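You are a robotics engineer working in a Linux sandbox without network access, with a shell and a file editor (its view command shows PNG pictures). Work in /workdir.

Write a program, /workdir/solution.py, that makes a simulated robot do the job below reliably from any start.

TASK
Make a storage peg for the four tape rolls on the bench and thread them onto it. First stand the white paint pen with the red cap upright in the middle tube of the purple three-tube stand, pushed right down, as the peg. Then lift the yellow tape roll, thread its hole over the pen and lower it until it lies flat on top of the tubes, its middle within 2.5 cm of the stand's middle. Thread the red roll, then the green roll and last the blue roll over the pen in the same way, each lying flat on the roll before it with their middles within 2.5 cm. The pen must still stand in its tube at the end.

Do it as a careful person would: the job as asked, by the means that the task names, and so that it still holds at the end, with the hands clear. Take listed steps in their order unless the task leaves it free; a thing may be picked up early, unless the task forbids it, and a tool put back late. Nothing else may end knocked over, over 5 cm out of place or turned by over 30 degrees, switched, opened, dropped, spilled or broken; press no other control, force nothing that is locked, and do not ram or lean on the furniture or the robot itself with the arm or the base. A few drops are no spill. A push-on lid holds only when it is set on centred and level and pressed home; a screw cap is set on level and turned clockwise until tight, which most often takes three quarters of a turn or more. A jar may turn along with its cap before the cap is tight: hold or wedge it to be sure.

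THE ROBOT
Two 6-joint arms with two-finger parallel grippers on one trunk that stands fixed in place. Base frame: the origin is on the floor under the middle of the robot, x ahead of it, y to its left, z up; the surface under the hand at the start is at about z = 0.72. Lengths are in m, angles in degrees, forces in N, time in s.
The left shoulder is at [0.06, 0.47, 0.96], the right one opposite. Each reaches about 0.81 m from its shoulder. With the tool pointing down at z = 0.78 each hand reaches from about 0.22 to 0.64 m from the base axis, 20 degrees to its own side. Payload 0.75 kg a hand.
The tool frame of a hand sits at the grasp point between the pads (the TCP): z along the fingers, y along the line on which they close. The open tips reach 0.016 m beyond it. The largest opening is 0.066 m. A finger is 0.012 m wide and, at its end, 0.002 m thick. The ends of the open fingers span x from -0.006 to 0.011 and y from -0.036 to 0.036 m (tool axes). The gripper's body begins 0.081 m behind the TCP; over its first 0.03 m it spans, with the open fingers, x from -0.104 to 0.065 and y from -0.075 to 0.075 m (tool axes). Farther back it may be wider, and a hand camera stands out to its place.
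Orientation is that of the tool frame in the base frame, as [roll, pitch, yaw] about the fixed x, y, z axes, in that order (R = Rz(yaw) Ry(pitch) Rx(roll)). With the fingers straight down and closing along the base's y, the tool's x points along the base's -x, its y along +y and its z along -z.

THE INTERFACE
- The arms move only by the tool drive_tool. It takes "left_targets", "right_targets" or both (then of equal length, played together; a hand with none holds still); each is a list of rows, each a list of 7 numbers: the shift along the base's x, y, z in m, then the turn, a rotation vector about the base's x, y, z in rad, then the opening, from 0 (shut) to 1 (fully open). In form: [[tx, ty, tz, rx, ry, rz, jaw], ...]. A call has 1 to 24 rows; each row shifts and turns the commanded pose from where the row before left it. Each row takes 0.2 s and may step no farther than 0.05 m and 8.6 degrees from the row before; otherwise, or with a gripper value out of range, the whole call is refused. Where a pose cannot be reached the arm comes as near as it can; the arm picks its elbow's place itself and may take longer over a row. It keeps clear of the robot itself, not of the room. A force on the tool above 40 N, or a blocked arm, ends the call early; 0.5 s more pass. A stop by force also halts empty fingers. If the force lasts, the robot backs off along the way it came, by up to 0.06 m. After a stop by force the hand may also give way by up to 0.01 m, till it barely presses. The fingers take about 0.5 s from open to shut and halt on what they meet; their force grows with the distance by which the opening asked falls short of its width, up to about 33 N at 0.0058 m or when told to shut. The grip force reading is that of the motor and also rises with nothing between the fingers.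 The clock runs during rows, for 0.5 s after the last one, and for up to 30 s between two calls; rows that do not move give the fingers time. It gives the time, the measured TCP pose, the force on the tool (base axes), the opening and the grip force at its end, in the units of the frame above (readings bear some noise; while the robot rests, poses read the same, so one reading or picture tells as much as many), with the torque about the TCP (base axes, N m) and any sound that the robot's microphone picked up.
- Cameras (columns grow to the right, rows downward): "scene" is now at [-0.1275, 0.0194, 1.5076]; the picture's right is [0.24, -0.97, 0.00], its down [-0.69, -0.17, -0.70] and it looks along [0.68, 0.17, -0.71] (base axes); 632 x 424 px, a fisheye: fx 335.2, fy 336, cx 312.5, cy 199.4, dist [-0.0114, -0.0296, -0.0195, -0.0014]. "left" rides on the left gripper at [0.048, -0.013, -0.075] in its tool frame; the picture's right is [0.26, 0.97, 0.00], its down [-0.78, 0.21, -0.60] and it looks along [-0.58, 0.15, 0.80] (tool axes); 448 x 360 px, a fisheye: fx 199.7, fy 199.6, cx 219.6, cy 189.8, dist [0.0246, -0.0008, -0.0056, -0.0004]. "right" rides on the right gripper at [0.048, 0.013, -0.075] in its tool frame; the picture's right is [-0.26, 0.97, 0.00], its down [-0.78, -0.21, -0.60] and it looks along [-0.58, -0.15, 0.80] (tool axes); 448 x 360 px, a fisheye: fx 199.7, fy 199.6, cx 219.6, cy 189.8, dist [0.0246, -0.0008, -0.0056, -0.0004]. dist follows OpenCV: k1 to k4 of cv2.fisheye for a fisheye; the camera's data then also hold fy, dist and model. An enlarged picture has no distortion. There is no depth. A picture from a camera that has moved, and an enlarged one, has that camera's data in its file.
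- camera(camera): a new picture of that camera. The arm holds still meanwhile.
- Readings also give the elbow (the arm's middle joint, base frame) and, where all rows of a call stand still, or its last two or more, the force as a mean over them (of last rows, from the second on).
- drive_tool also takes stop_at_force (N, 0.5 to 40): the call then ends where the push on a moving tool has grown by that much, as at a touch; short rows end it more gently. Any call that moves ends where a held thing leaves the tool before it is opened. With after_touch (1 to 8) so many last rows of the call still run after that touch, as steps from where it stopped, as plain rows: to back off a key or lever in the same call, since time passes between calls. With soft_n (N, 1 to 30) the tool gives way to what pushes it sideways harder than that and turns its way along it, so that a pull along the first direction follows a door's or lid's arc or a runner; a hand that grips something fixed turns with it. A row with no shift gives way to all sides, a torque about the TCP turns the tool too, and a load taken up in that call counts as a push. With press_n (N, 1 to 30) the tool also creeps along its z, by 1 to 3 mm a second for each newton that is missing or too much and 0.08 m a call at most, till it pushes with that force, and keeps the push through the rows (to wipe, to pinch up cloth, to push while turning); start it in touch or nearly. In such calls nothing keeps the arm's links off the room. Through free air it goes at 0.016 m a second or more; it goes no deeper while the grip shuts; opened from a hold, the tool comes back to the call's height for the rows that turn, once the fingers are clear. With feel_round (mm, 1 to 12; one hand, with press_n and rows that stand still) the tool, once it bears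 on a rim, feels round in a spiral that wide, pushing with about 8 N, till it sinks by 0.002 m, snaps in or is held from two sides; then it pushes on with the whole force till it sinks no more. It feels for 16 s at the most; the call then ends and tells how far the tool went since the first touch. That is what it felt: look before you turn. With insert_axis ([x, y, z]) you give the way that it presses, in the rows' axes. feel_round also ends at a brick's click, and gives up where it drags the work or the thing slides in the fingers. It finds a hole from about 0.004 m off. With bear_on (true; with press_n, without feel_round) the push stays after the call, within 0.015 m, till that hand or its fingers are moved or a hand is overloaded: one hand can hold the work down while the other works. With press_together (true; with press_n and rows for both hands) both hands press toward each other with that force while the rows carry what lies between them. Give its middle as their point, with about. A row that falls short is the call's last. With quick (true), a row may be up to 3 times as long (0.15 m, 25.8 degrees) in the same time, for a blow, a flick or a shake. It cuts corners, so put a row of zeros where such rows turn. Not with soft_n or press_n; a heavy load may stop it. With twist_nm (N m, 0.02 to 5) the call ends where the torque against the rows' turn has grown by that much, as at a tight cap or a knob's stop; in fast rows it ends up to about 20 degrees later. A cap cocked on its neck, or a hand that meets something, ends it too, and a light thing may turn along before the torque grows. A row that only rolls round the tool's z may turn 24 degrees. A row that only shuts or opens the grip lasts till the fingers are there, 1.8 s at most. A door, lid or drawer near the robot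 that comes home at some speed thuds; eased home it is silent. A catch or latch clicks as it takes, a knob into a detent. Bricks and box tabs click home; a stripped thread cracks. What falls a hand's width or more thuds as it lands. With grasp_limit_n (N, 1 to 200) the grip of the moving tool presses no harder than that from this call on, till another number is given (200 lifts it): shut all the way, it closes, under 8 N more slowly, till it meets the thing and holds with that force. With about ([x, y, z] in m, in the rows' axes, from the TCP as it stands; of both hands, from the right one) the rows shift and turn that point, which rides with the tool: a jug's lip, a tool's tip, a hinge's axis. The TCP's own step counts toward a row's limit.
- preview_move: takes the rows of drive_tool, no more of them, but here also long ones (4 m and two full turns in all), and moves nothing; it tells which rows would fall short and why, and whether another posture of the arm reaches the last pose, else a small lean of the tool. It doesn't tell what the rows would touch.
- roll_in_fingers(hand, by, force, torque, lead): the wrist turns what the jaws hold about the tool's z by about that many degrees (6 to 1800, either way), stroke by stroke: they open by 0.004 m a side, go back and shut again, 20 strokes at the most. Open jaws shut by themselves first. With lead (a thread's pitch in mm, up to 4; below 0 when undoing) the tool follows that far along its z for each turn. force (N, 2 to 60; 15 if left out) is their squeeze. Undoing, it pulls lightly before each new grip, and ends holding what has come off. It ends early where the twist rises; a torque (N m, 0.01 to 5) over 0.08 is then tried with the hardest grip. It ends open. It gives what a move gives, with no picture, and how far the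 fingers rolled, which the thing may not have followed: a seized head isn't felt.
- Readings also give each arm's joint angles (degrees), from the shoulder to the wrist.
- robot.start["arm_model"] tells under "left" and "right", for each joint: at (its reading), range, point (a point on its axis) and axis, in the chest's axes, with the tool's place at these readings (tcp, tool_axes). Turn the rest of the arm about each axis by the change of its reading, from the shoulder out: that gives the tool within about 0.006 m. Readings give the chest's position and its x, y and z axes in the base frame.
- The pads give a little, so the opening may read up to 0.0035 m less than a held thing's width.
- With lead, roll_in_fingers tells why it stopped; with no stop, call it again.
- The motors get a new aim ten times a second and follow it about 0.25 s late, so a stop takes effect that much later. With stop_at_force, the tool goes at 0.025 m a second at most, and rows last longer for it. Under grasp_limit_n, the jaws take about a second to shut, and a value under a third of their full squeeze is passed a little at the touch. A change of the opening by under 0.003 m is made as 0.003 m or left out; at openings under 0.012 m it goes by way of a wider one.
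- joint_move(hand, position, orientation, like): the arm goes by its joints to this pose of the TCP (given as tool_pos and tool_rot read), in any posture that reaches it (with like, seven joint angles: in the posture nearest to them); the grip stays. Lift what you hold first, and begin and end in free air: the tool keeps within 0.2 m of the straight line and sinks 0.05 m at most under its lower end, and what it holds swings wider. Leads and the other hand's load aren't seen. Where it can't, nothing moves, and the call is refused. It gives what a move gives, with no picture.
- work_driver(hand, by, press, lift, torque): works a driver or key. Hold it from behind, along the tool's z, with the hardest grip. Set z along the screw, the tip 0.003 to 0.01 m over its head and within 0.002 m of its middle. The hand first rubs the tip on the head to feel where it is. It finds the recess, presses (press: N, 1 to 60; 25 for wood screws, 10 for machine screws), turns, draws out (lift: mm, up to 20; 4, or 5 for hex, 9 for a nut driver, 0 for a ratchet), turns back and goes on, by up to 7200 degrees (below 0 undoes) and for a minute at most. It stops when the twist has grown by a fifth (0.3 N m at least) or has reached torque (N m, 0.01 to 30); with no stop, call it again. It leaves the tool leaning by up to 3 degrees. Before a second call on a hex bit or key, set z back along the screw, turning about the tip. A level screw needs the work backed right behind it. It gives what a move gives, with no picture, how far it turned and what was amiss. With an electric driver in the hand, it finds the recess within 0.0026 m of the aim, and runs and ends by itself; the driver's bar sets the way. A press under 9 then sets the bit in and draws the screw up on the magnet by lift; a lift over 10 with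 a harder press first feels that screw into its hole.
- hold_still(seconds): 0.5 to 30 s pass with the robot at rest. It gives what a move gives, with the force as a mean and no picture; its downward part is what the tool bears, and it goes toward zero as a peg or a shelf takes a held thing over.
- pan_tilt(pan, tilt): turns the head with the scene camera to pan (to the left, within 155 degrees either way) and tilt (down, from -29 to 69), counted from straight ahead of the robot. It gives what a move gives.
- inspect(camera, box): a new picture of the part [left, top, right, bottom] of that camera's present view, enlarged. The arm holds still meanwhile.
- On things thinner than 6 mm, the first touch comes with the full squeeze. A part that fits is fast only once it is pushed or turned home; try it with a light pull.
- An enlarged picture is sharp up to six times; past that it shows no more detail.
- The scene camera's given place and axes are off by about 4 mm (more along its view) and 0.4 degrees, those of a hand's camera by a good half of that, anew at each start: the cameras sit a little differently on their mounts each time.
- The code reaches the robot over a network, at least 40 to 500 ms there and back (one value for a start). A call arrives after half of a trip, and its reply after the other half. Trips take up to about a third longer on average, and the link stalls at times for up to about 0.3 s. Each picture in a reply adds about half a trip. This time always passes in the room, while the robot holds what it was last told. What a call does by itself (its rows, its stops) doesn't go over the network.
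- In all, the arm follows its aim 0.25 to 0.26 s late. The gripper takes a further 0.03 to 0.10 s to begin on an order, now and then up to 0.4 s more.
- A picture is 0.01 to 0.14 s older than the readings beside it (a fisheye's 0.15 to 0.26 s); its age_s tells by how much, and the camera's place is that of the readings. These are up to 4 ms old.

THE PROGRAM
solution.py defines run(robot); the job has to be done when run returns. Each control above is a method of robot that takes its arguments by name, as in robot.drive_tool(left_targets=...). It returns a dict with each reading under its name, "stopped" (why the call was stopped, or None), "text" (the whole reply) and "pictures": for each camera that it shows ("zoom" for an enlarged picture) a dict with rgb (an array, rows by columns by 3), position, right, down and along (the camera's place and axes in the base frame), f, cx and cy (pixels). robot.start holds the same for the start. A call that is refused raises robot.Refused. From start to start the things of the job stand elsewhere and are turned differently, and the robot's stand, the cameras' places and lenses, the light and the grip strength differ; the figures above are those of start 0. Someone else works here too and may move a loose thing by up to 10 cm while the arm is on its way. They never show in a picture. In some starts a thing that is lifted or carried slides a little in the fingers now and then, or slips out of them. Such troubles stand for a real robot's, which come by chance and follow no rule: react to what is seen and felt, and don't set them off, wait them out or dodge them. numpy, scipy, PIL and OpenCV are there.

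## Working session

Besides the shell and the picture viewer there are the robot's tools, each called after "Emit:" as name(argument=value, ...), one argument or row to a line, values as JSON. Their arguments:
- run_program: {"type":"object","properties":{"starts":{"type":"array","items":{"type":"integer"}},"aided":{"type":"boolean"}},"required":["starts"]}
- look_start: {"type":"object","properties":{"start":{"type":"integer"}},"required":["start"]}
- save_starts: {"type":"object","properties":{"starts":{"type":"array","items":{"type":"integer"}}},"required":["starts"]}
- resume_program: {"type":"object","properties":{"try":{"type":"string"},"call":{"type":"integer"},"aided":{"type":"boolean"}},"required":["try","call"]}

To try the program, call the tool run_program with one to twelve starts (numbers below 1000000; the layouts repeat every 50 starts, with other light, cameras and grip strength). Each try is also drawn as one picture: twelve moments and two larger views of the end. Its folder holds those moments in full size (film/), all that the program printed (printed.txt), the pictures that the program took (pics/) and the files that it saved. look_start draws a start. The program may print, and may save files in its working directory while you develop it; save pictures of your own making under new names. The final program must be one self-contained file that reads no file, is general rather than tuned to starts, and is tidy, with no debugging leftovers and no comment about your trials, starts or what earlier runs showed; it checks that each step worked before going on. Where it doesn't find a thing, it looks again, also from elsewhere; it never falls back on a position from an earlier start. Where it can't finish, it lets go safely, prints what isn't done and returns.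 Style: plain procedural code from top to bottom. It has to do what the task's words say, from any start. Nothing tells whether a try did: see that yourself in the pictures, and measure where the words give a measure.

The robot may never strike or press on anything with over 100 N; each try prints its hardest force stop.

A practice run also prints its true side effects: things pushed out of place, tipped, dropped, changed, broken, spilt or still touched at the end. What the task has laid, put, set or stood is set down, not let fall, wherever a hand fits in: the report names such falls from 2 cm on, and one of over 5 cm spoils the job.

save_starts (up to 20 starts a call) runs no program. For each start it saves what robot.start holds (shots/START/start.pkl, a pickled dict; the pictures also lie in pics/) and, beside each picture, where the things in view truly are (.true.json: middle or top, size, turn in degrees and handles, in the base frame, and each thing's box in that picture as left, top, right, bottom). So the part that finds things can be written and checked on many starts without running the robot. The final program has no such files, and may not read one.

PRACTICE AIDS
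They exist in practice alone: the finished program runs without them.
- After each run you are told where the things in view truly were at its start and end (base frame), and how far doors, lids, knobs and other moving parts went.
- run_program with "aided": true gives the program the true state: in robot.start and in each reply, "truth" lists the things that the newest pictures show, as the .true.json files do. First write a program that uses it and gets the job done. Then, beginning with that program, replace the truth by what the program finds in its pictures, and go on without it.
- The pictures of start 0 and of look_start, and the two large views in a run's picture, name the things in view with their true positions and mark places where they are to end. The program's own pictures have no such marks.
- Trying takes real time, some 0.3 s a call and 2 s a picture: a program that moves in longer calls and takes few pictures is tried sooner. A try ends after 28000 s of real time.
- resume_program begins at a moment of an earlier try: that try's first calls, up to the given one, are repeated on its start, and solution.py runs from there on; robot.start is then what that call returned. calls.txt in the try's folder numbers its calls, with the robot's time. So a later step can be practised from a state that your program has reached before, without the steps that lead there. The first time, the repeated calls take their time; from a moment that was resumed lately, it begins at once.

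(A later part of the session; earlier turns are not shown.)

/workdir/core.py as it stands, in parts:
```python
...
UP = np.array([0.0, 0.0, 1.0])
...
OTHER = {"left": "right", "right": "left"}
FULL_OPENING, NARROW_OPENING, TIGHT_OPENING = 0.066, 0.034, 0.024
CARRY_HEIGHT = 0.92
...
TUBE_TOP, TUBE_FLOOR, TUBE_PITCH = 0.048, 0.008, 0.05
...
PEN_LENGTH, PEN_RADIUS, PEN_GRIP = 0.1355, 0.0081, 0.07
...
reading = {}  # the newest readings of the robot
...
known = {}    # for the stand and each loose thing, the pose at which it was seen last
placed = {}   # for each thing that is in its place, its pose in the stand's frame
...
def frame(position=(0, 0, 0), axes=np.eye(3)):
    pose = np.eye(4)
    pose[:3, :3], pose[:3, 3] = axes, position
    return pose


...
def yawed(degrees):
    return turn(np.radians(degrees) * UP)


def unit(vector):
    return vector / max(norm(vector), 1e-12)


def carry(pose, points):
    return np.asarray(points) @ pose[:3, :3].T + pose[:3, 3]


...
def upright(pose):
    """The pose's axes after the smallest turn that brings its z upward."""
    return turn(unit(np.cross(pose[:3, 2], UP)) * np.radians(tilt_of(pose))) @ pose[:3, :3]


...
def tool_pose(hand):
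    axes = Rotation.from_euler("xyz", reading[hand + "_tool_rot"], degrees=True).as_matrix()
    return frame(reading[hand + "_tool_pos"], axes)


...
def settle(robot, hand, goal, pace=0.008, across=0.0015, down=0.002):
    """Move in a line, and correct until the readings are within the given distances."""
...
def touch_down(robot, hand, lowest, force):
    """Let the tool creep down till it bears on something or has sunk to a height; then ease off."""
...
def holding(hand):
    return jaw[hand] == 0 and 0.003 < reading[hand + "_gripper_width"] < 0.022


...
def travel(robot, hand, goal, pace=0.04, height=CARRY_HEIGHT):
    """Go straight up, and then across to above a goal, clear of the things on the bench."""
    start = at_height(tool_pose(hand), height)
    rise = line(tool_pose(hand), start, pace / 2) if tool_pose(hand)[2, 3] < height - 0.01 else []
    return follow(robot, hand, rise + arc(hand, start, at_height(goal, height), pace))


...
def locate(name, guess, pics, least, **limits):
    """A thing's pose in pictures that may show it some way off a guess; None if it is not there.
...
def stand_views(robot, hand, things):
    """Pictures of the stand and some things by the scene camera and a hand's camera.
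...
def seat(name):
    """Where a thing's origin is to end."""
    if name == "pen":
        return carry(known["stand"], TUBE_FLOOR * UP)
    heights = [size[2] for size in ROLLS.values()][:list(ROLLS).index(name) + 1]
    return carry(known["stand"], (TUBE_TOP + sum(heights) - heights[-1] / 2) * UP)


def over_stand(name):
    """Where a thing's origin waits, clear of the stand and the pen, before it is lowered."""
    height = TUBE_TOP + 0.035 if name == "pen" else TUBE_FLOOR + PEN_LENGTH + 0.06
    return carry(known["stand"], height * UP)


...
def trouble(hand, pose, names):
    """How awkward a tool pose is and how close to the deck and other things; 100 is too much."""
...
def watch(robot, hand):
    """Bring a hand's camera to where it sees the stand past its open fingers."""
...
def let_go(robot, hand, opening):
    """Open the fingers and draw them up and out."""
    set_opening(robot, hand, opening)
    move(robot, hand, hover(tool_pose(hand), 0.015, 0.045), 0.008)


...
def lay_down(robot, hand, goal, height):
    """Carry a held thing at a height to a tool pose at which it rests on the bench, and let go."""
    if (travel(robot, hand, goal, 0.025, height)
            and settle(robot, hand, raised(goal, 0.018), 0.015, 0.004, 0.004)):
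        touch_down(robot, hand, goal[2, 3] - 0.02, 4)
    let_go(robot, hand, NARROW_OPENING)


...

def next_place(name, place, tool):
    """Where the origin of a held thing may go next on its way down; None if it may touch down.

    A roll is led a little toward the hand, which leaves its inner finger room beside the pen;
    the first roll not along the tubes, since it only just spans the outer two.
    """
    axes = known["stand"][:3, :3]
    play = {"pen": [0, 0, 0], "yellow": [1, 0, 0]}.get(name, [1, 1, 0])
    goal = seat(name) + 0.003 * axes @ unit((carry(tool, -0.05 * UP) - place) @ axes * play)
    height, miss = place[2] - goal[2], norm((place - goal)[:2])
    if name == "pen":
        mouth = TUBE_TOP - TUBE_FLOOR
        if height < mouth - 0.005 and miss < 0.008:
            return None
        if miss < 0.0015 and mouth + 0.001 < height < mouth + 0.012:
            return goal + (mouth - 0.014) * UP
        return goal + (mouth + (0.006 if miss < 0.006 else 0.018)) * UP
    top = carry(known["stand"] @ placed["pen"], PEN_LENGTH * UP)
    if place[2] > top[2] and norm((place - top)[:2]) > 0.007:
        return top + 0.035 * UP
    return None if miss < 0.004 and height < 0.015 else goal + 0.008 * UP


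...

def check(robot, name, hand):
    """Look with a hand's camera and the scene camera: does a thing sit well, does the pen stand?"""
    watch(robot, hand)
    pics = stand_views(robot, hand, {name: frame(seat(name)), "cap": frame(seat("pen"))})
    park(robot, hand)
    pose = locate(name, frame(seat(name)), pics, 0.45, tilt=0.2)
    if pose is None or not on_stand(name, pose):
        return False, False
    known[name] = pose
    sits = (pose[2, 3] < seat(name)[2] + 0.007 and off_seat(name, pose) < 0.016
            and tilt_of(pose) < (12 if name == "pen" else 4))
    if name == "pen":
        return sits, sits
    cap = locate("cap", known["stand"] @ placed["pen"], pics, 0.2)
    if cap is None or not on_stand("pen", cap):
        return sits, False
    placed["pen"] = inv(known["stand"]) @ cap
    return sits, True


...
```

```bash
cd /workdir; cp core.py core_v5.py; python3 - <<'E'
s=open('core.py').read()
a=s.index('def next_place'); b=s.index('def check(')
new='''def next_for_pen(place):
    """Where the held pen's foot may go next on its way down; None once it is in the tube."""
    goal, mouth = seat("pen"), TUBE_TOP - TUBE_FLOOR
    height, miss = place[2] - goal[2], norm((place - goal)[:2])
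    if height < mouth - 0.005 and miss < 0.008:
        return None
    if miss < 0.0015 and mouth + 0.001 < height < mouth + 0.012:
        return goal + (mouth - 0.014) * UP
    return goal + (mouth + (0.006 if miss < 0.006 else 0.018)) * UP


def next_for_roll(name, place, tool):
    """Where a held roll's middle may go next on its way down; None once it lies on its seat.

    A roll is led a little toward the hand, which leaves its inner finger room beside the pen;
    the first roll not along the tubes, since it only just spans the outer two.
    """
    axes = known["stand"][:3, :3]
    toward_hand = (carry(tool, -0.05 * UP) - place) @ axes * [1, name != "yellow", 0]
    goal = seat(name) + 0.0045 * axes @ unit(toward_hand)
    height, miss = place[2] - goal[2], norm((place - goal)[:2])
    top = carry(known["stand"] @ placed["pen"], PEN_LENGTH * UP)
    if place[2] > top[2] and norm((place - top)[:2]) > 0.008:
        return top + 0.035 * UP
    if miss < 0.0045 and height < 0.003:
        return None
    return goal + (0 if miss < 0.004 and height < 0.015 else 0.008) * UP


def lower(robot, name, hand, grip):
    """Steer a held thing down onto its seat, measuring it before each move; push the pen home."""
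    pushed = False
    for _ in range(14):
        watch(robot, OTHER[hand])
        tool = tool_pose(hand)
        guess = tool @ inv(grip)
        pose = locate(name, guess, stand_views(robot, OTHER[hand], {name: guess}), 0.3, tilt=0.2)
        if pose is None or not holding(hand):
            return False
        grip, height = inv(pose) @ tool, pose[2, 3] - seat(name)[2]
        place = next_for_pen(pose[:3, 3]) if name == "pen" else next_for_roll(name, pose[:3, 3], tool)
        if place is None and (name != "pen" or pushed and height < 0.005):
            return True
        pushed = place is None
        if pushed:
            went = touch_down(robot, hand, tool[2, 3] - height - 0.004, 5)
        else:
            goals = {yaw: frame(place, yawed(yaw) @ upright(pose)) @ grip for yaw in range(-40, 41, 10)}
            goal = goals[min(goals, key=lambda yaw: trouble(hand, goals[yaw], ()) + abs(yaw) / 4)]
            across = 0.0015 if place[2] > seat(name)[2] else 0.004
            went = trouble(hand, goal, ()) < 100 and settle(robot, hand, goal, 0.007, across)
        if not went:
            return False
    return False


def bring(robot, name, hand, grip, axes):
    """Carry a held thing to its seat and let go of it there; failing that, put it back."""
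    source, goal = tool_pose(hand), frame(over_stand(name), axes) @ grip
    if travel(robot, hand, goal, 0.025, goal[2, 3]) and lower(robot, name, hand, grip):
        wall = max(reading[hand + "_gripper_width"], 0.01)
        let_go(robot, hand, NARROW_OPENING if name == "pen" else wall + 0.007)
        return True
    if holding(hand):
        lay_down(robot, hand, source, CARRY_HEIGHT)
    return False


'''
s=s[:a]+new+s[b:]
open('core.py','w').write(s)
E
grep -n "off_seat" core.py; cat core.py dbg.py > solution.py; python3 -c "import solution"
```

```text
682:def off_seat(name, pose):
926:    sits = (pose[2, 3] < seat(name)[2] + 0.007 and off_seat(name, pose) < 0.016
```

Emit:
run_program(
  starts=[57,54,58,64,65,67,68,69],
  aided=true,
)

```text
start 57: the program ran to its end; ended at 256 s after 194 calls; force stops 0; side effects: none; picture: runs/025_start57/film.png
truly, at the start (base frame, m): paint pen middle [0.309, 0.03, 0.728], turned -90.0 degrees; paint pen stand middle well top [0.463, -0.049, 0.728], turned 90.0 degrees; tape roll middle [0.455, 0.114, 0.73], turned 5.0 degrees; assembly bench top [0.66, 0.0, 0.72], turned 0.0 degrees; tape roll middle [0.317, -0.055, 0.73], turned 89.0 degrees; tape roll middle [0.549, 0.317, 0.73], turned -177.0 degrees; masking tape middle [0.471, -0.336, 0.726], turned 90.0 degrees; printed mount middle [0.56, 0.165, 0.729], turned -88.0 degrees; brass insert middle [0.555, 0.095, 0.726], turned -92.0 degrees; paint pen cap middle [0.255, 0.03, 0.728], turned -90.0 degrees; paint pen stand middle [0.463, -0.049, 0.744], turned 90.0 degrees; brass insert middle [0.59, 0.075, 0.726], turned -88.0 degrees; paint pot cap middle [0.625, 0.275, 0.772], turned -92.0 degrees; printed mount middle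 [0.62, 0.17, 0.729], turned -95.0 degrees; brass insert middle [0.625, 0.09, 0.726], turned -95.0 degrees; paint pot middle [0.625, 0.275, 0.747], turned -92.0 degrees
truly, at the end (base frame, m): paint pen middle [0.467, -0.049, 0.789], turned 9.0 degrees; paint pen stand middle well top [0.465, -0.051, 0.728], turned 90.0 degrees; tape roll middle [0.47, -0.051, 0.778], turned -78.0 degrees; assembly bench top [0.66, 0.0, 0.72], turned 0.0 degrees; tape roll middle [0.468, -0.054, 0.798], turned 75.0 degrees; tape roll middle [0.468, -0.047, 0.818], turned 77.0 degrees; masking tape middle [0.466, -0.055, 0.834], turned 103.0 degrees; game turret middle [0.49, 0.65, 0.748], turned -95.0 degrees; game turret middle [0.43, 0.71, 0.748], turned -88.0 degrees; printed vase middle [0.602, 0.53, 0.765], turned 0.0 degrees; printed vase middle [0.601, 0.421, 0.765], turned 20.0 degrees; sponge middle [0.39, -0.73, 0.736]; leather key tag middle [0.58, -0.43, 0.722], turned -88.0 degrees; paint pen middle [0.49, -0.711, 0.728], turned 0.0 degrees; badge front middle [0.562, -0.335, 0.723], turned -88.0 degrees; test cube middle [0.58, -0.62, 0.73], turned -88.0 degrees
truly, parts that move: insert press power switch turns from 0 (shut) to 24 (open) degrees: -0 at the start, -0 to -0 on the way, -0 at the end; bench scale tare button slides from 0 (shut) to 3 (open) mm: -0 at the start, -0 to -0 on the way, -0 at the end; badge press ram slides from 0 (shut) to 46 (open) mm: -0 at the start, -0 to -0 on the way, -0 at the end; arbor press ram slides from 0 (shut) to 50 (open) mm: -0 at the start, -0 to -0 on the way, -0 at the end
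] ax[-0.7 -0.1 57.3] d[ 0.3 -0.1 -0.3  0.  -0.  -0. ]
 [193] locate stand sup 0.97 [473.  -52.9 727. ] ax[-1.2  1.3 57.3] d[ 8.4 -9.1  7.  -1.4 -0.5  0.3]
   #194 t256.2 l n11 p[0.3309, 0.4772, 0.9866] q[-4, -21, 0, 126, 4, 65, -21] F[13.0, 0.1, 1.3] w0.0659
MEASURE [192, 193] blue sup 0.96 off [ 1.2 -4.2  0.1] ax [ 0.1 -0.2] dguess [ 1.2 -4.2  0.1] tilt 0 ERR [ 0.2 -0.2  0.1]
MEASURE [192, 193] cap sup 0.99 off [ 1.9  1.8 -0.4] ax [-0.9 -0.2] dguess [ 0.7 -0.1  0.1] TRUE [ 2.  2. 61.] tilt 0 ERR [-2.  -0.5 53.6]
<check [np.True_, True]
<put_in_place None
The pen stands in the middle tube with the four rolls round it.
............................................................................................................................................................................................................................................................................................................
............................................................................................................................................................................................................................................................................................................
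............................................................................................................................................................................................................................................................................................................
............................................................................................................................................................................................................................................................................................................
............................................................................................................................................................................................................................................................................................................
............................................................................................................................................................................................................................................................................................................
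EVENTS ['pen', 'yellow', 'red', 'green', 'blue'] [] real 870 cpu 16

start 54: the program ran to its end; ended at 240 s after 197 calls; force stops 0; side effects: none; picture: runs/025_start54/film.png
truly, at the start (base frame, m): paint pen middle [0.309, 0.03, 0.728], turned -90.0 degrees; paint pen stand middle well top [0.436, -0.009, 0.728], turned 90.0 degrees; tape roll middle [0.348, 0.226, 0.73], turned -74.0 degrees; assembly bench top [0.66, 0.0, 0.72], turned 0.0 degrees; tape roll middle [0.35, -0.15, 0.73], turned 0.0 degrees; tape roll middle [0.449, 0.387, 0.73], turned -178.0 degrees; masking tape middle [0.45, -0.2, 0.726], turned 0.0 degrees; printed mount middle [0.56, 0.165, 0.729], turned -88.0 degrees; paint pen cap middle [0.255, 0.03, 0.728], turned -90.0 degrees; paint pen stand middle [0.436, -0.009, 0.744], turned 90.0 degrees; paint pot cap middle [0.625, 0.275, 0.772], turned -92.0 degrees; paint pot middle [0.625, 0.275, 0.747], turned -92.0 degrees; printed mount middle [0.62, 0.17, 0.729], turned -95.0 degrees; ball bearing middle [0.555, -0.135, 0.723], turned -92.0 degrees; paint pot cap middle [0.675, 0.245, 0.772], turned -88.0 degrees; idler wheel middle [0.562, -0.05, 0.729], turned -88.0 degrees
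truly, at the end (base frame, m): paint pen middle [0.438, -0.01, 0.789], turned 7.0 degrees; paint pen stand middle well top [0.436, -0.009, 0.728], turned 90.0 degrees; tape roll middle [0.44, -0.01, 0.778], turned -69.0 degrees; assembly bench top [0.66, 0.0, 0.72], turned 0.0 degrees; tape roll middle [0.44, -0.013, 0.798], turned -1.0 degrees; tape roll middle [0.44, -0.005, 0.818], turned 165.0 degrees; masking tape middle [0.437, -0.011, 0.834], turned 13.0 degrees; game turret middle [0.49, 0.65, 0.748], turned -95.0 degrees; game turret middle [0.43, 0.71, 0.748], turned -88.0 degrees; printed vase middle [0.602, 0.53, 0.765], turned 0.0 degrees; printed vase middle [0.601, 0.421, 0.765], turned 20.0 degrees; sponge middle [0.39, -0.73, 0.736]; leather key tag middle [0.58, -0.43, 0.722], turned -88.0 degrees; paint pen middle [0.49, -0.711, 0.728], turned 0.0 degrees; badge front middle [0.562, -0.335, 0.723], turned -88.0 degrees; test cube middle [0.58, -0.62, 0.73], turned -88.0 degrees
truly, parts that move: insert press power switch turns from 0 (shut) to 24 (open) degrees: -0 at the start, -0 to -0 on the way, -0 at the end
28. ] ax[-0.6  0.2 57.3] d[ 0.1 -0.1 -0.  -0.  -0.  -0. ]
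 [196] locate stand sup 0.98 [442.5  -9.2 720.8] ax[-2.7 -0.7 57.2] d[11.3  5.2 -7.2  0.9 -2.1 -2.9]
   #197 t240.3 l n12 p[0.3301, 0.4804, 0.9842] q[-5, -21, 0, 126, 4, 65, -21] F[12.6, -0.2, 1.7] w0.0661
MEASURE [195, 196] blue sup 0.95 off [ 1.1 -1.7  0.2] ax [0.4 0.1] dguess [ 1.1 -1.7  0.2] tilt 0 ERR [0.1 0.3 0.2]
MEASURE [195, 196] cap sup 1.00 off [ 2.5 -1.2 -0.5] ax [-0.8  0.1] dguess [ 1.1  0.1 -0.1] TRUE [ 2. -1. 61.] tilt 0 ERR [-1.1 -0.  53.5]
<check [np.True_, True]
<put_in_place None
The pen stands in the middle tube with the four rolls round it.
............................................................................................................................................................................................................................................................................................................
............................................................................................................................................................................................................................................................................................................
............................................................................................................................................................................................................................................................................................................
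............................................................................................................................................................................................................................................................................................................
............................................................................................................................................................................................................................................................................................................
............................................................................................................................................................................................................................................................................................................
EVENTS ['pen', 'yellow', 'red', 'green', 'blue'] [] real 857 cpu 17

start 58: the program ran to its end; ended at 247 s after 183 calls; force stops 0; side effects: none; picture: runs/025_start58/film.png
truly, at the start (base frame, m): paint pen middle [0.309, 0.03, 0.728], turned -90.0 degrees; paint pen stand middle well top [0.467, 0.029, 0.728], turned 90.0 degrees; tape roll middle [0.331, 0.24, 0.73], turned -173.0 degrees; assembly bench top [0.66, 0.0, 0.72], turned 0.0 degrees; tape roll middle [0.338, -0.095, 0.73], turned -1.0 degrees; tape roll middle [0.389, 0.363, 0.73], turned -83.0 degrees; masking tape middle [0.467, -0.185, 0.726], turned 96.0 degrees; paint pen cap middle [0.255, 0.03, 0.728], turned -90.0 degrees; paint pen stand middle [0.467, 0.029, 0.744], turned 90.0 degrees; paint pot cap middle [0.625, 0.275, 0.772], turned -92.0 degrees; printed mount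 middle [0.56, 0.165, 0.729], turned -88.0 degrees; paint pot middle [0.625, 0.275, 0.747], turned -92.0 degrees; paint pot cap middle [0.675, 0.245, 0.772], turned -88.0 degrees; idler wheel middle [0.562, -0.05, 0.729], turned -88.0 degrees; printed vase middle [0.601, 0.421, 0.765], turned 20.0 degrees; paint pot cap middle [0.68, 0.3, 0.772], turned -95.0 degrees
truly, at the end (base frame, m): paint pen middle [0.464, 0.028, 0.789], turned -1.0 degrees; paint pen stand middle well top [0.465, 0.029, 0.728], turned 90.0 degrees; tape roll middle [0.471, 0.027, 0.778], turned -174.0 degrees; assembly bench top [0.66, 0.0, 0.72], turned 0.0 degrees; tape roll middle [0.467, 0.033, 0.798], turned -64.0 degrees; tape roll middle [0.467, 0.033, 0.818], turned -88.0 degrees; masking tape middle [0.468, 0.027, 0.834], turned -176.0 degrees; game turret middle [0.49, 0.65, 0.748], turned -95.0 degrees; game turret middle [0.43, 0.71, 0.748], turned -88.0 degrees; printed vase middle [0.602, 0.53, 0.765], turned 0.0 degrees; printed vase middle [0.601, 0.421, 0.765], turned 20.0 degrees; sponge middle [0.39, -0.73, 0.736]; leather key tag middle [0.58, -0.43, 0.722], turned -88.0 degrees; paint pen middle [0.49, -0.711, 0.728], turned 0.0 degrees; badge front middle [0.562, -0.335, 0.723], turned -88.0 degrees; test cube middle [0.58, -0.62, 0.73], turned -88.0 degrees
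truly, parts that move: insert press power switch turns from 0 (shut) to 24 (open) degrees: -0 at the start, -0 to -0 on the way, -0 at the end; insert press ram slides from 0 (shut) to 58 (open) mm: -0 at the start, -0 to -0 on the way, -0 at the end; bench scale tare button slides from 0 (shut) to 3 (open) mm: -0 at the start, -0 to -0 on the way, -0 at the end
1.9] ax[-0.5  0.3 57.3] d[ 0.1 -0.1 -0.1  0.  -0.  -0. ]
 [182] locate stand sup 0.99 [464.1  31.  727.1] ax[ 1.7  2.2 57.2] d[ 2.6  1.4  5.2 -1.9  2.2  1.4]
   #183 t246.8 l n11 p[0.3292, 0.4791, 0.9831] q[-4, -21, 0, 127, 3, 65, -21] F[12.2, 1.5, 1.1] w0.066
MEASURE [181, 182] blue sup 0.95 off [ 3.4 -2.7  0.2] ax [0.4 0.3] dguess [ 3.4 -2.7  0.2] tilt 0 ERR [ 0.4 -0.7  0.2]
MEASURE [181, 182] cap sup 0.97 off [-0.4 -1.9 -0.3] ax [-0.9  0.3] dguess [ 0.2 -0.2  0.1] TRUE [-1. -1. 61.] tilt 0 ERR [-1.2 -0.3 53.6]
<check [np.True_, True]
<put_in_place None
The pen stands in the middle tube with the four rolls round it.
............................................................................................................................................................................................................................................................................................................
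............................................................................................................................................................................................................................................................................................................
............................................................................................................................................................................................................................................................................................................
............................................................................................................................................................................................................................................................................................................
............................................................................................................................................................................................................................................................................................................
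............................................................................................................................................................................................................................................................................................................
EVENTS ['pen', 'yellow', 'red', 'green', 'blue'] [] real 868 cpu 16

start 64: the program ran to its end; ended at 356 s after 274 calls; force stops 0; side effects: none; picture: runs/025_start64/film.png
truly, at the start (base frame, m): paint pen middle [0.309, 0.03, 0.728], turned -90.0 degrees; paint pen stand middle well top [0.452, 0.049, 0.728], turned 90.0 degrees; tape roll middle [0.33, 0.227, 0.73], turned 11.0 degrees; assembly bench top [0.66, 0.0, 0.72], turned 0.0 degrees; tape roll middle [0.33, -0.124, 0.73], turned 5.0 degrees; tape roll middle [0.478, 0.39, 0.73], turned 143.0 degrees; masking tape middle [0.47, -0.219, 0.726], turned 93.0 degrees; ball bearing middle [0.555, -0.135, 0.723], turned -92.0 degrees; idler wheel middle [0.562, -0.05, 0.729], turned -88.0 degrees; paint pen stand middle [0.452, 0.049, 0.744], turned 90.0 degrees; ball bearing middle [0.595, -0.15, 0.723], turned -88.0 degrees; badge back middle [0.562, -0.25, 0.723], turned -88.0 degrees; paint pen cap middle [0.255, 0.03, 0.728], turned -90.0 degrees; ball bearing middle [0.63, -0.13, 0.723], turned -95.0 degrees; idler wheel middle [0.63, -0.03, 0.729], turned -95.0 degrees; badge back middle [0.63, -0.24, 0.723], turned -95.0 degrees
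truly, at the end (base frame, m): paint pen middle [0.449, 0.044, 0.79], turned 3.0 degrees; paint pen stand middle well top [0.452, 0.05, 0.728], turned 90.0 degrees; tape roll middle [0.445, 0.052, 0.778], turned 29.0 degrees; assembly bench top [0.66, 0.0, 0.72], turned 0.0 degrees; tape roll middle [0.452, 0.046, 0.798], turned -17.0 degrees; tape roll middle [0.452, 0.058, 0.818], turned 107.0 degrees; masking tape middle [0.453, 0.046, 0.834], turned -177.0 degrees; game turret middle [0.49, 0.65, 0.748], turned -95.0 degrees; game turret middle [0.43, 0.71, 0.748], turned -88.0 degrees; printed vase middle [0.601, 0.421, 0.765], turned 20.0 degrees; printed vase middle [0.602, 0.53, 0.765], turned 0.0 degrees; brass eyelet middle [0.55, -0.515, 0.722], turned -88.0 degrees; sponge middle [0.39, -0.73, 0.736]; brass eyelet middle [0.575, -0.495, 0.722], turned -95.0 degrees; leather key tag middle [0.58, -0.43, 0.722], turned -88.0 degrees; brass eyelet middle [0.58, -0.535, 0.722], turned -92.0 degrees
truly, parts that move: insert press power switch turns from 0 (shut) to 24 (open) degrees: -0 at the start, -0 to -0 on the way, -0 at the end; insert press ram slides from 0 (shut) to 58 (open) mm: -0 at the start, -0 to -0 on the way, -0 at the end
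355.6 l n12 p[0.3285, 0.4802, 0.9786] q[-5, -20, 0, 127, 4, 65, -22] F[13.8, -0.2, 0.2] w0.0659
MEASURE [272, 273] blue sup 0.92 off [ 0.6 -4.4  0.4] ax [ 0.5 -0. ] dguess [ 0.6 -4.4  0.4] tilt 0 ERR [-0.4 -0.4  0.4]
MEASURE [272, 273] cap sup 0.95 off [2.7 3.4 0.9] ax [-6.  -8.5] dguess [ 1.1  0.4 -1.2] TRUE [-3. -6. 62.] tilt 10 ERR [-6.3 -7.7 52. ]
<check [np.True_, True]
<put_in_place None
The pen stands in the middle tube with the four rolls round it.
............................................................................................................................................................................................................................................................................................................
............................................................................................................................................................................................................................................................................................................
............................................................................................................................................................................................................................................................................................................
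............................................................................................................................................................................................................................................................................................................
............................................................................................................................................................................................................................................................................................................
............................................................................................................................................................................................................................................................................................................
EVENTS ['pen', 'yellow', 'red', 'green', 'blue'] ['pick_up(pen)#14', 'lay_down(left)#37', 'shift_over(pen)#37', 'pick_up(yellow)#89', 'pick_up(yellow)#95', 'shift_over(yellow)#95', 'rej-red#149', 'pick_up(red)#149'] real 1261 cpu 26

start 65: the program ran to its end; ended at 260 s after 199 calls; force stops 0; side effects: none; picture: runs/025_start65/film.png
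truly, at the start (base frame, m): paint pen middle [0.309, 0.08, 0.728], turned -90.0 degrees; paint pen stand middle well top [0.457, 0.082, 0.728], turned 90.0 degrees; tape roll middle [0.326, 0.257, 0.73], turned 11.0 degrees; assembly bench top [0.66, 0.05, 0.72], turned 0.0 degrees; tape roll middle [0.334, -0.023, 0.73], turned -5.0 degrees; tape roll middle [0.452, 0.335, 0.73], turned -119.0 degrees; masking tape middle [0.45, -0.15, 0.726], turned 0.0 degrees; paint pen cap middle [0.255, 0.08, 0.728], turned -90.0 degrees; paint pen stand middle [0.457, 0.082, 0.744], turned 90.0 degrees; printed mount middle [0.56, 0.215, 0.729], turned -88.0 degrees; paint pot cap middle [0.625, 0.325, 0.772], turned -92.0 degrees; paint pot middle [0.625, 0.325, 0.747], turned -92.0 degrees; printed mount middle [0.62, 0.22, 0.729], turned -95.0 degrees; brass insert middle [0.59, 0.125, 0.726], turned -88.0 degrees; paint pot cap middle [0.675, 0.295, 0.772], turned -88.0 degrees; idler wheel middle [0.562, 0.0, 0.729], turned -88.0 degrees
truly, at the end (base frame, m): paint pen middle [0.458, 0.081, 0.789], turned -4.0 degrees; paint pen stand middle well top [0.457, 0.082, 0.728], turned 90.0 degrees; tape roll middle [0.462, 0.078, 0.778], turned 14.0 degrees; assembly bench top [0.66, 0.05, 0.72], turned 0.0 degrees; tape roll middle [0.459, 0.078, 0.798], turned 42.0 degrees; tape roll middle [0.46, 0.085, 0.818], turned -112.0 degrees; masking tape middle [0.459, 0.08, 0.834], turned 73.0 degrees; sponge middle [0.39, -0.68, 0.736]; printed vase middle [0.601, 0.471, 0.765], turned 20.0 degrees; game turret middle [0.49, 0.7, 0.748], turned -95.0 degrees; paint pen middle [0.49, -0.661, 0.728], turned 0.0 degrees; printed vase middle [0.602, 0.58, 0.765], turned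 0.0 degrees; game turret middle [0.43, 0.76, 0.748], turned -88.0 degrees; test cube middle [0.58, -0.57, 0.73], turned -88.0 degrees; leather key tag middle [0.58, -0.38, 0.722], turned -88.0 degrees; paint pot cap middle [0.625, 0.325, 0.772], turned -92.0 degrees
truly, parts that move: insert press power switch turns from 0 (shut) to 24 (open) degrees: -0 at the start, -0 to -0 on the way, -0 at the end
0.1  0.  -0.  -0. ]
 [198] locate stand sup 0.98 [456.1  68.6 726.6] ax[ 1.9  2.7 57.2] d[  4.6 -10.4   0.1  -2.7   2.3  -0.4]
   #199 t260.0 l n12 p[0.3284, 0.4787, 0.9793] q[-4, -21, 0, 127, 4, 65, -21] F[12.6, -0.1, 0.8] w0.0657
MEASURE [197, 198] blue sup 0.96 off [ 2.1 -2.1  0.1] ax [0.5 0.1] dguess [ 2.1 -2.1  0.1] tilt 0 ERR [ 0.1 -0.1  0.1]
MEASURE [197, 198] cap sup 0.99 off [ 0.2 -0.6 -0.5] ax [-0.3 -0.1] dguess [0.5 0.5 0.2] TRUE [ 1. -1. 61.] tilt 0 ERR [-1.5  0.2 53.5]
<check [np.True_, True]
<put_in_place None
The pen stands in the middle tube with the four rolls round it.
............................................................................................................................................................................................................................................................................................................
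............................................................................................................................................................................................................................................................................................................
............................................................................................................................................................................................................................................................................................................
............................................................................................................................................................................................................................................................................................................
............................................................................................................................................................................................................................................................................................................
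............................................................................................................................................................................................................................................................................................................
EVENTS ['pen', 'yellow', 'red', 'green', 'blue'] ['rej-red#92', 'pick_up(red)#92'] real 1048 cpu 17

start 67: the program ran to its end; ended at 524 s after 391 calls; force stops 0; side effects: none; picture: runs/025_start67/film.png
truly, at the start (base frame, m): paint pen middle [0.359, -0.02, 0.728], turned -90.0 degrees; paint pen stand middle well top [0.488, -0.046, 0.728], turned 90.0 degrees; tape roll middle [0.476, 0.132, 0.73], turned 116.0 degrees; assembly bench top [0.71, -0.05, 0.72], turned 0.0 degrees; tape roll middle [0.399, -0.184, 0.73], turned -176.0 degrees; tape roll middle [0.524, 0.276, 0.73], turned 87.0 degrees; masking tape middle [0.493, -0.322, 0.726], turned 93.0 degrees; paint pen stand middle [0.488, -0.046, 0.744], turned 90.0 degrees; paint pen cap middle [0.305, -0.02, 0.728], turned -90.0 degrees; ball bearing middle [0.605, -0.185, 0.723], turned -92.0 degrees; idler wheel middle [0.612, -0.1, 0.729], turned -88.0 degrees; printed mount middle [0.61, 0.115, 0.729], turned -88.0 degrees; brass insert middle [0.605, 0.045, 0.726], turned -92.0 degrees; badge back middle [0.612, -0.3, 0.723], turned -88.0 degrees; ball bearing middle [0.645, -0.2, 0.723], turned -88.0 degrees; paint pot cap middle [0.675, 0.225, 0.772], turned -92.0 degrees
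truly, at the end (base frame, m): paint pen middle [0.478, -0.051, 0.789], turned 160.0 degrees; paint pen stand middle well top [0.477, -0.052, 0.728], turned 90.0 degrees; tape roll middle [0.481, -0.051, 0.778], turned 42.0 degrees; assembly bench top [0.71, -0.05, 0.72], turned 0.0 degrees; tape roll middle [0.48, -0.058, 0.798], turned -81.0 degrees; tape roll middle [0.475, -0.047, 0.818], turned 78.0 degrees; masking tape middle [0.476, -0.056, 0.834], turned 101.0 degrees; game turret middle [0.48, 0.66, 0.748], turned -88.0 degrees; game turret middle [0.54, 0.6, 0.748], turned -95.0 degrees; printed vase middle [0.652, 0.48, 0.765], turned 0.0 degrees; badge front middle [0.612, -0.385, 0.723], turned -88.0 degrees; leather key tag middle [0.63, -0.48, 0.722], turned -88.0 degrees; printed vase middle [0.651, 0.371, 0.765], turned 20.0 degrees; sponge middle [0.44, -0.78, 0.736]; toy rocket middle [0.63, 0.62, 0.757], turned -95.0 degrees; badge back middle [0.612, -0.3, 0.723], turned -88.0 degrees
truly, parts that move: insert press power switch turns from 0 (shut) to 24 (open) degrees: -0 at the start, -0 to -0 on the way, -0 at the end; bench scale tare button slides from 0 (shut) to 3 (open) mm: -0 at the start, -0 to -0 on the way, -0 at the end
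[0.3302, 0.4786, 0.9869] q[-4, -21, 0, 126, 4, 65, -22] F[12.8, -0.2, 2.7] w0.0658
MEASURE [389, 390] blue sup 0.97 off [-0.1 -3.6  0.2] ax [-0.2  0.2] dguess [-0.1 -3.6  0.2] tilt 0 ERR [0.9 0.4 0.2]
MEASURE [389, 390] cap sup 0.94 off [ 2.   0.9 -0.8] ax [-1.   0.2] dguess [ 0.3 -0.5  0.3] TRUE [ 1.  1. 61.] tilt 0 ERR [-1.   0.2 53.2]
<check [np.True_, True]
<put_in_place None
The pen stands in the middle tube with the four rolls round it.
............................................................................................................................................................................................................................................................................................................
............................................................................................................................................................................................................................................................................................................
............................................................................................................................................................................................................................................................................................................
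............................................................................................................................................................................................................................................................................................................
............................................................................................................................................................................................................................................................................................................
............................................................................................................................................................................................................................................................................................................
EVENTS ['pen', 'yellow', 'red', 'green', 'blue'] ['lower(pen)#85', 'lay_down(right)#97', 'bring(pen)#97', 'rej-pen#99', 'check(pen)#101', 'lower(pen)#188', 'lay_down(right)#200', 'bring(pen)#200', 'rej-pen#202', 'check(pen)#204'] real 1684 cpu 29

start 68: the program ran to its end; ended at 301 s after 202 calls; force stops 0; side effects: none; picture: runs/025_start68/film.png
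truly, at the start (base frame, m): paint pen middle [0.309, 0.03, 0.728], turned -90.0 degrees; paint pen stand middle well top [0.484, 0.055, 0.728], turned 90.0 degrees; tape roll middle [0.339, 0.234, 0.73], turned 76.0 degrees; assembly bench top [0.66, 0.0, 0.72], turned 0.0 degrees; tape roll middle [0.335, -0.098, 0.73], turned -91.0 degrees; tape roll middle [0.489, 0.393, 0.73], turned -150.0 degrees; masking tape middle [0.45, -0.2, 0.726], turned 0.0 degrees; paint pen cap middle [0.255, 0.03, 0.728], turned -90.0 degrees; ball bearing middle [0.555, -0.135, 0.723], turned -92.0 degrees; paint pen stand middle [0.484, 0.055, 0.744], turned 90.0 degrees; idler wheel middle [0.562, -0.05, 0.729], turned -88.0 degrees; printed mount middle [0.56, 0.165, 0.729], turned -88.0 degrees; paint pot cap middle [0.625, 0.275, 0.772], turned -92.0 degrees; badge back middle [0.562, -0.25, 0.723], turned -88.0 degrees; ball bearing middle [0.595, -0.15, 0.723], turned -88.0 degrees; paint pot middle [0.625, 0.275, 0.747], turned -92.0 degrees
truly, at the end (base frame, m): paint pen middle [0.485, 0.055, 0.789], turned 16.0 degrees; paint pen stand middle well top [0.484, 0.055, 0.728], turned 90.0 degrees; tape roll middle [0.487, 0.055, 0.778], turned 79.0 degrees; assembly bench top [0.66, 0.0, 0.72], turned 0.0 degrees; tape roll middle [0.487, 0.058, 0.798], turned -142.0 degrees; tape roll middle [0.486, 0.058, 0.818], turned -165.0 degrees; masking tape middle [0.484, 0.051, 0.834], turned 82.0 degrees; game turret middle [0.49, 0.65, 0.748], turned -95.0 degrees; game turret middle [0.43, 0.71, 0.748], turned -88.0 degrees; printed vase middle [0.602, 0.53, 0.765], turned 0.0 degrees; printed vase middle [0.601, 0.421, 0.765], turned 20.0 degrees; sponge middle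 [0.39, -0.73, 0.736]; leather key tag middle [0.58, -0.43, 0.722], turned -88.0 degrees; paint pen middle [0.49, -0.711, 0.728], turned 0.0 degrees; badge front middle [0.562, -0.335, 0.723], turned -88.0 degrees; test cube middle [0.58, -0.62, 0.73], turned -88.0 degrees
truly, parts that move: insert press power switch turns from 0 (shut) to 24 (open) degrees: -0 at the start, -0 to -0 on the way, -0 at the end; insert press ram slides from 0 (shut) to 58 (open) mm: -0 at the start, -0 to -0 on the way, -0 at the end
 ['blue', 'left'] call 199
 [200] locate stand sup 0.99 [483.5  64.7 718.8] ax[-0.4 -0.2 57.3] d[ 0.1  0.  -0.1  0.  -0.   0. ]
 [201] locate stand sup 0.98 [489.6  58.5 717.2] ax[-0.5 -0.3 57.3] d[ 6.2 -6.3 -1.5  0.1 -0.   1.1]
   #202 t301.2 l n11 p[0.3286, 0.4812, 0.9826] q[-5, -21, 0, 127, 4, 65, -22] F[12.8, -0.1, 1.1] w0.0659
MEASURE [200, 201] blue sup 0.97 off [ 0.1 -4.   0.2] ax [ 0.3 -0.1] dguess [ 0.1 -4.   0.2]
MEASURE [200, 201] cap sup 0.98 off [ 1.8  0.1 -0.5] ax [-0.8 -0.4] dguess [ 0.9  0.2 -0. ]
<check [np.True_, True]
<put_in_place None
The pen stands in the middle tube with the four rolls round it.
............................................................................................................................................................................................................................................................................................................
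............................................................................................................................................................................................................................................................................................................
............................................................................................................................................................................................................................................................................................................
............................................................................................................................................................................................................................................................................................................
............................................................................................................................................................................................................................................................................................................
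............................................................................................................................................................................................................................................................................................................
EVENTS ['pen', 'yellow', 'red', 'green', 'blue'] [] real 973 cpu 16

start 69: the program ran to its end; ended at 255 s after 189 calls; force stops 0; side effects: none; picture: runs/025_start69/film.png
truly, at the start (base frame, m): paint pen middle [0.309, 0.08, 0.728], turned -90.0 degrees; paint pen stand middle well top [0.435, 0.091, 0.728], turned 90.0 degrees; tape roll middle [0.312, 0.29, 0.73], turned 75.0 degrees; assembly bench top [0.66, 0.05, 0.72], turned 0.0 degrees; tape roll middle [0.35, -0.1, 0.73], turned 0.0 degrees; tape roll middle [0.492, 0.444, 0.73], turned -101.0 degrees; masking tape middle [0.466, -0.201, 0.726], turned 171.0 degrees; paint pen cap middle [0.255, 0.08, 0.728], turned -90.0 degrees; paint pot cap middle [0.625, 0.325, 0.772], turned -92.0 degrees; printed mount middle [0.56, 0.215, 0.729], turned -88.0 degrees; paint pot middle [0.625, 0.325, 0.747], turned -92.0 degrees; paint pen stand middle [0.435, 0.091, 0.744], turned 90.0 degrees; printed vase middle [0.601, 0.471, 0.765], turned 20.0 degrees; paint pot cap middle [0.675, 0.295, 0.772], turned -88.0 degrees; paint pot cap middle [0.68, 0.35, 0.772], turned -95.0 degrees; printed mount middle [0.62, 0.22, 0.729], turned -95.0 degrees
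truly, at the end (base frame, m): paint pen middle [0.437, 0.09, 0.789], turned 12.0 degrees; paint pen stand middle well top [0.436, 0.09, 0.728], turned 90.0 degrees; tape roll middle [0.441, 0.09, 0.778], turned 80.0 degrees; assembly bench top [0.66, 0.05, 0.72], turned 0.0 degrees; tape roll middle [0.437, 0.094, 0.798], turned -49.0 degrees; tape roll middle [0.44, 0.094, 0.818], turned -119.0 degrees; masking tape middle [0.436, 0.088, 0.834], turned -107.0 degrees; sponge middle [0.39, -0.68, 0.736]; printed vase middle [0.601, 0.471, 0.765], turned 20.0 degrees; paint pen middle [0.49, -0.661, 0.728], turned 0.0 degrees; game turret middle [0.49, 0.7, 0.748], turned -95.0 degrees; printed vase middle [0.602, 0.58, 0.765], turned 0.0 degrees; test cube middle [0.58, -0.57, 0.73], turned -88.0 degrees; game turret middle [0.43, 0.76, 0.748], turned -88.0 degrees; leather key tag middle [0.58, -0.38, 0.722], turned -88.0 degrees; paint pen cap middle [0.49, -0.715, 0.729], turned 0.0 degrees
truly, parts that move: bench scale tare button slides from 0 (shut) to 3 (open) mm: -0 at the start, -0 to -0 on the way, -0 at the end; insert press power switch turns from 0 (shut) to 24 (open) degrees: -0 at the start, -0 to -0 on the way, -0 at the end
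.5] ax[-0.6  0.  57.3] d[-0.  -0.1 -0.   0.  -0.  -0. ]
 [188] locate stand sup 0.95 [437.7  80.9 726. ] ax[ 0.9  1.  57.3] d[-6.1 -4.4  8.5 -1.   1.5  2.2]
   #189 t255.0 l n12 p[0.3269, 0.4795, 0.978] q[-5, -21, 0, 128, 4, 64, -22] F[12.7, 0.6, -0.6] w0.0659
MEASURE [187, 188] blue sup 0.97 off [ 0.5 -2.4  0.3] ax [0.1 0.1] dguess [ 0.5 -2.4  0.3] tilt 0 ERR [ 0.5 -0.4  0.3]
MEASURE [187, 188] cap sup 0.98 off [ 2.4  0.2 -0.7] ax [-1.3 -0.2] dguess [ 2.8  0.5 -0.1] TRUE [ 1.  0. 61.] tilt 0 ERR [-1.2 -0.2 53.3]
<check [np.True_, True]
<put_in_place None
The pen stands in the middle tube with the four rolls round it.
............................................................................................................................................................................................................................................................................................................
............................................................................................................................................................................................................................................................................................................
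............................................................................................................................................................................................................................................................................................................
............................................................................................................................................................................................................................................................................................................
............................................................................................................................................................................................................................................................................................................
............................................................................................................................................................................................................................................................................................................
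EVENTS ['pen', 'yellow', 'red', 'green', 'blue'] [] real 844 cpu 15
```

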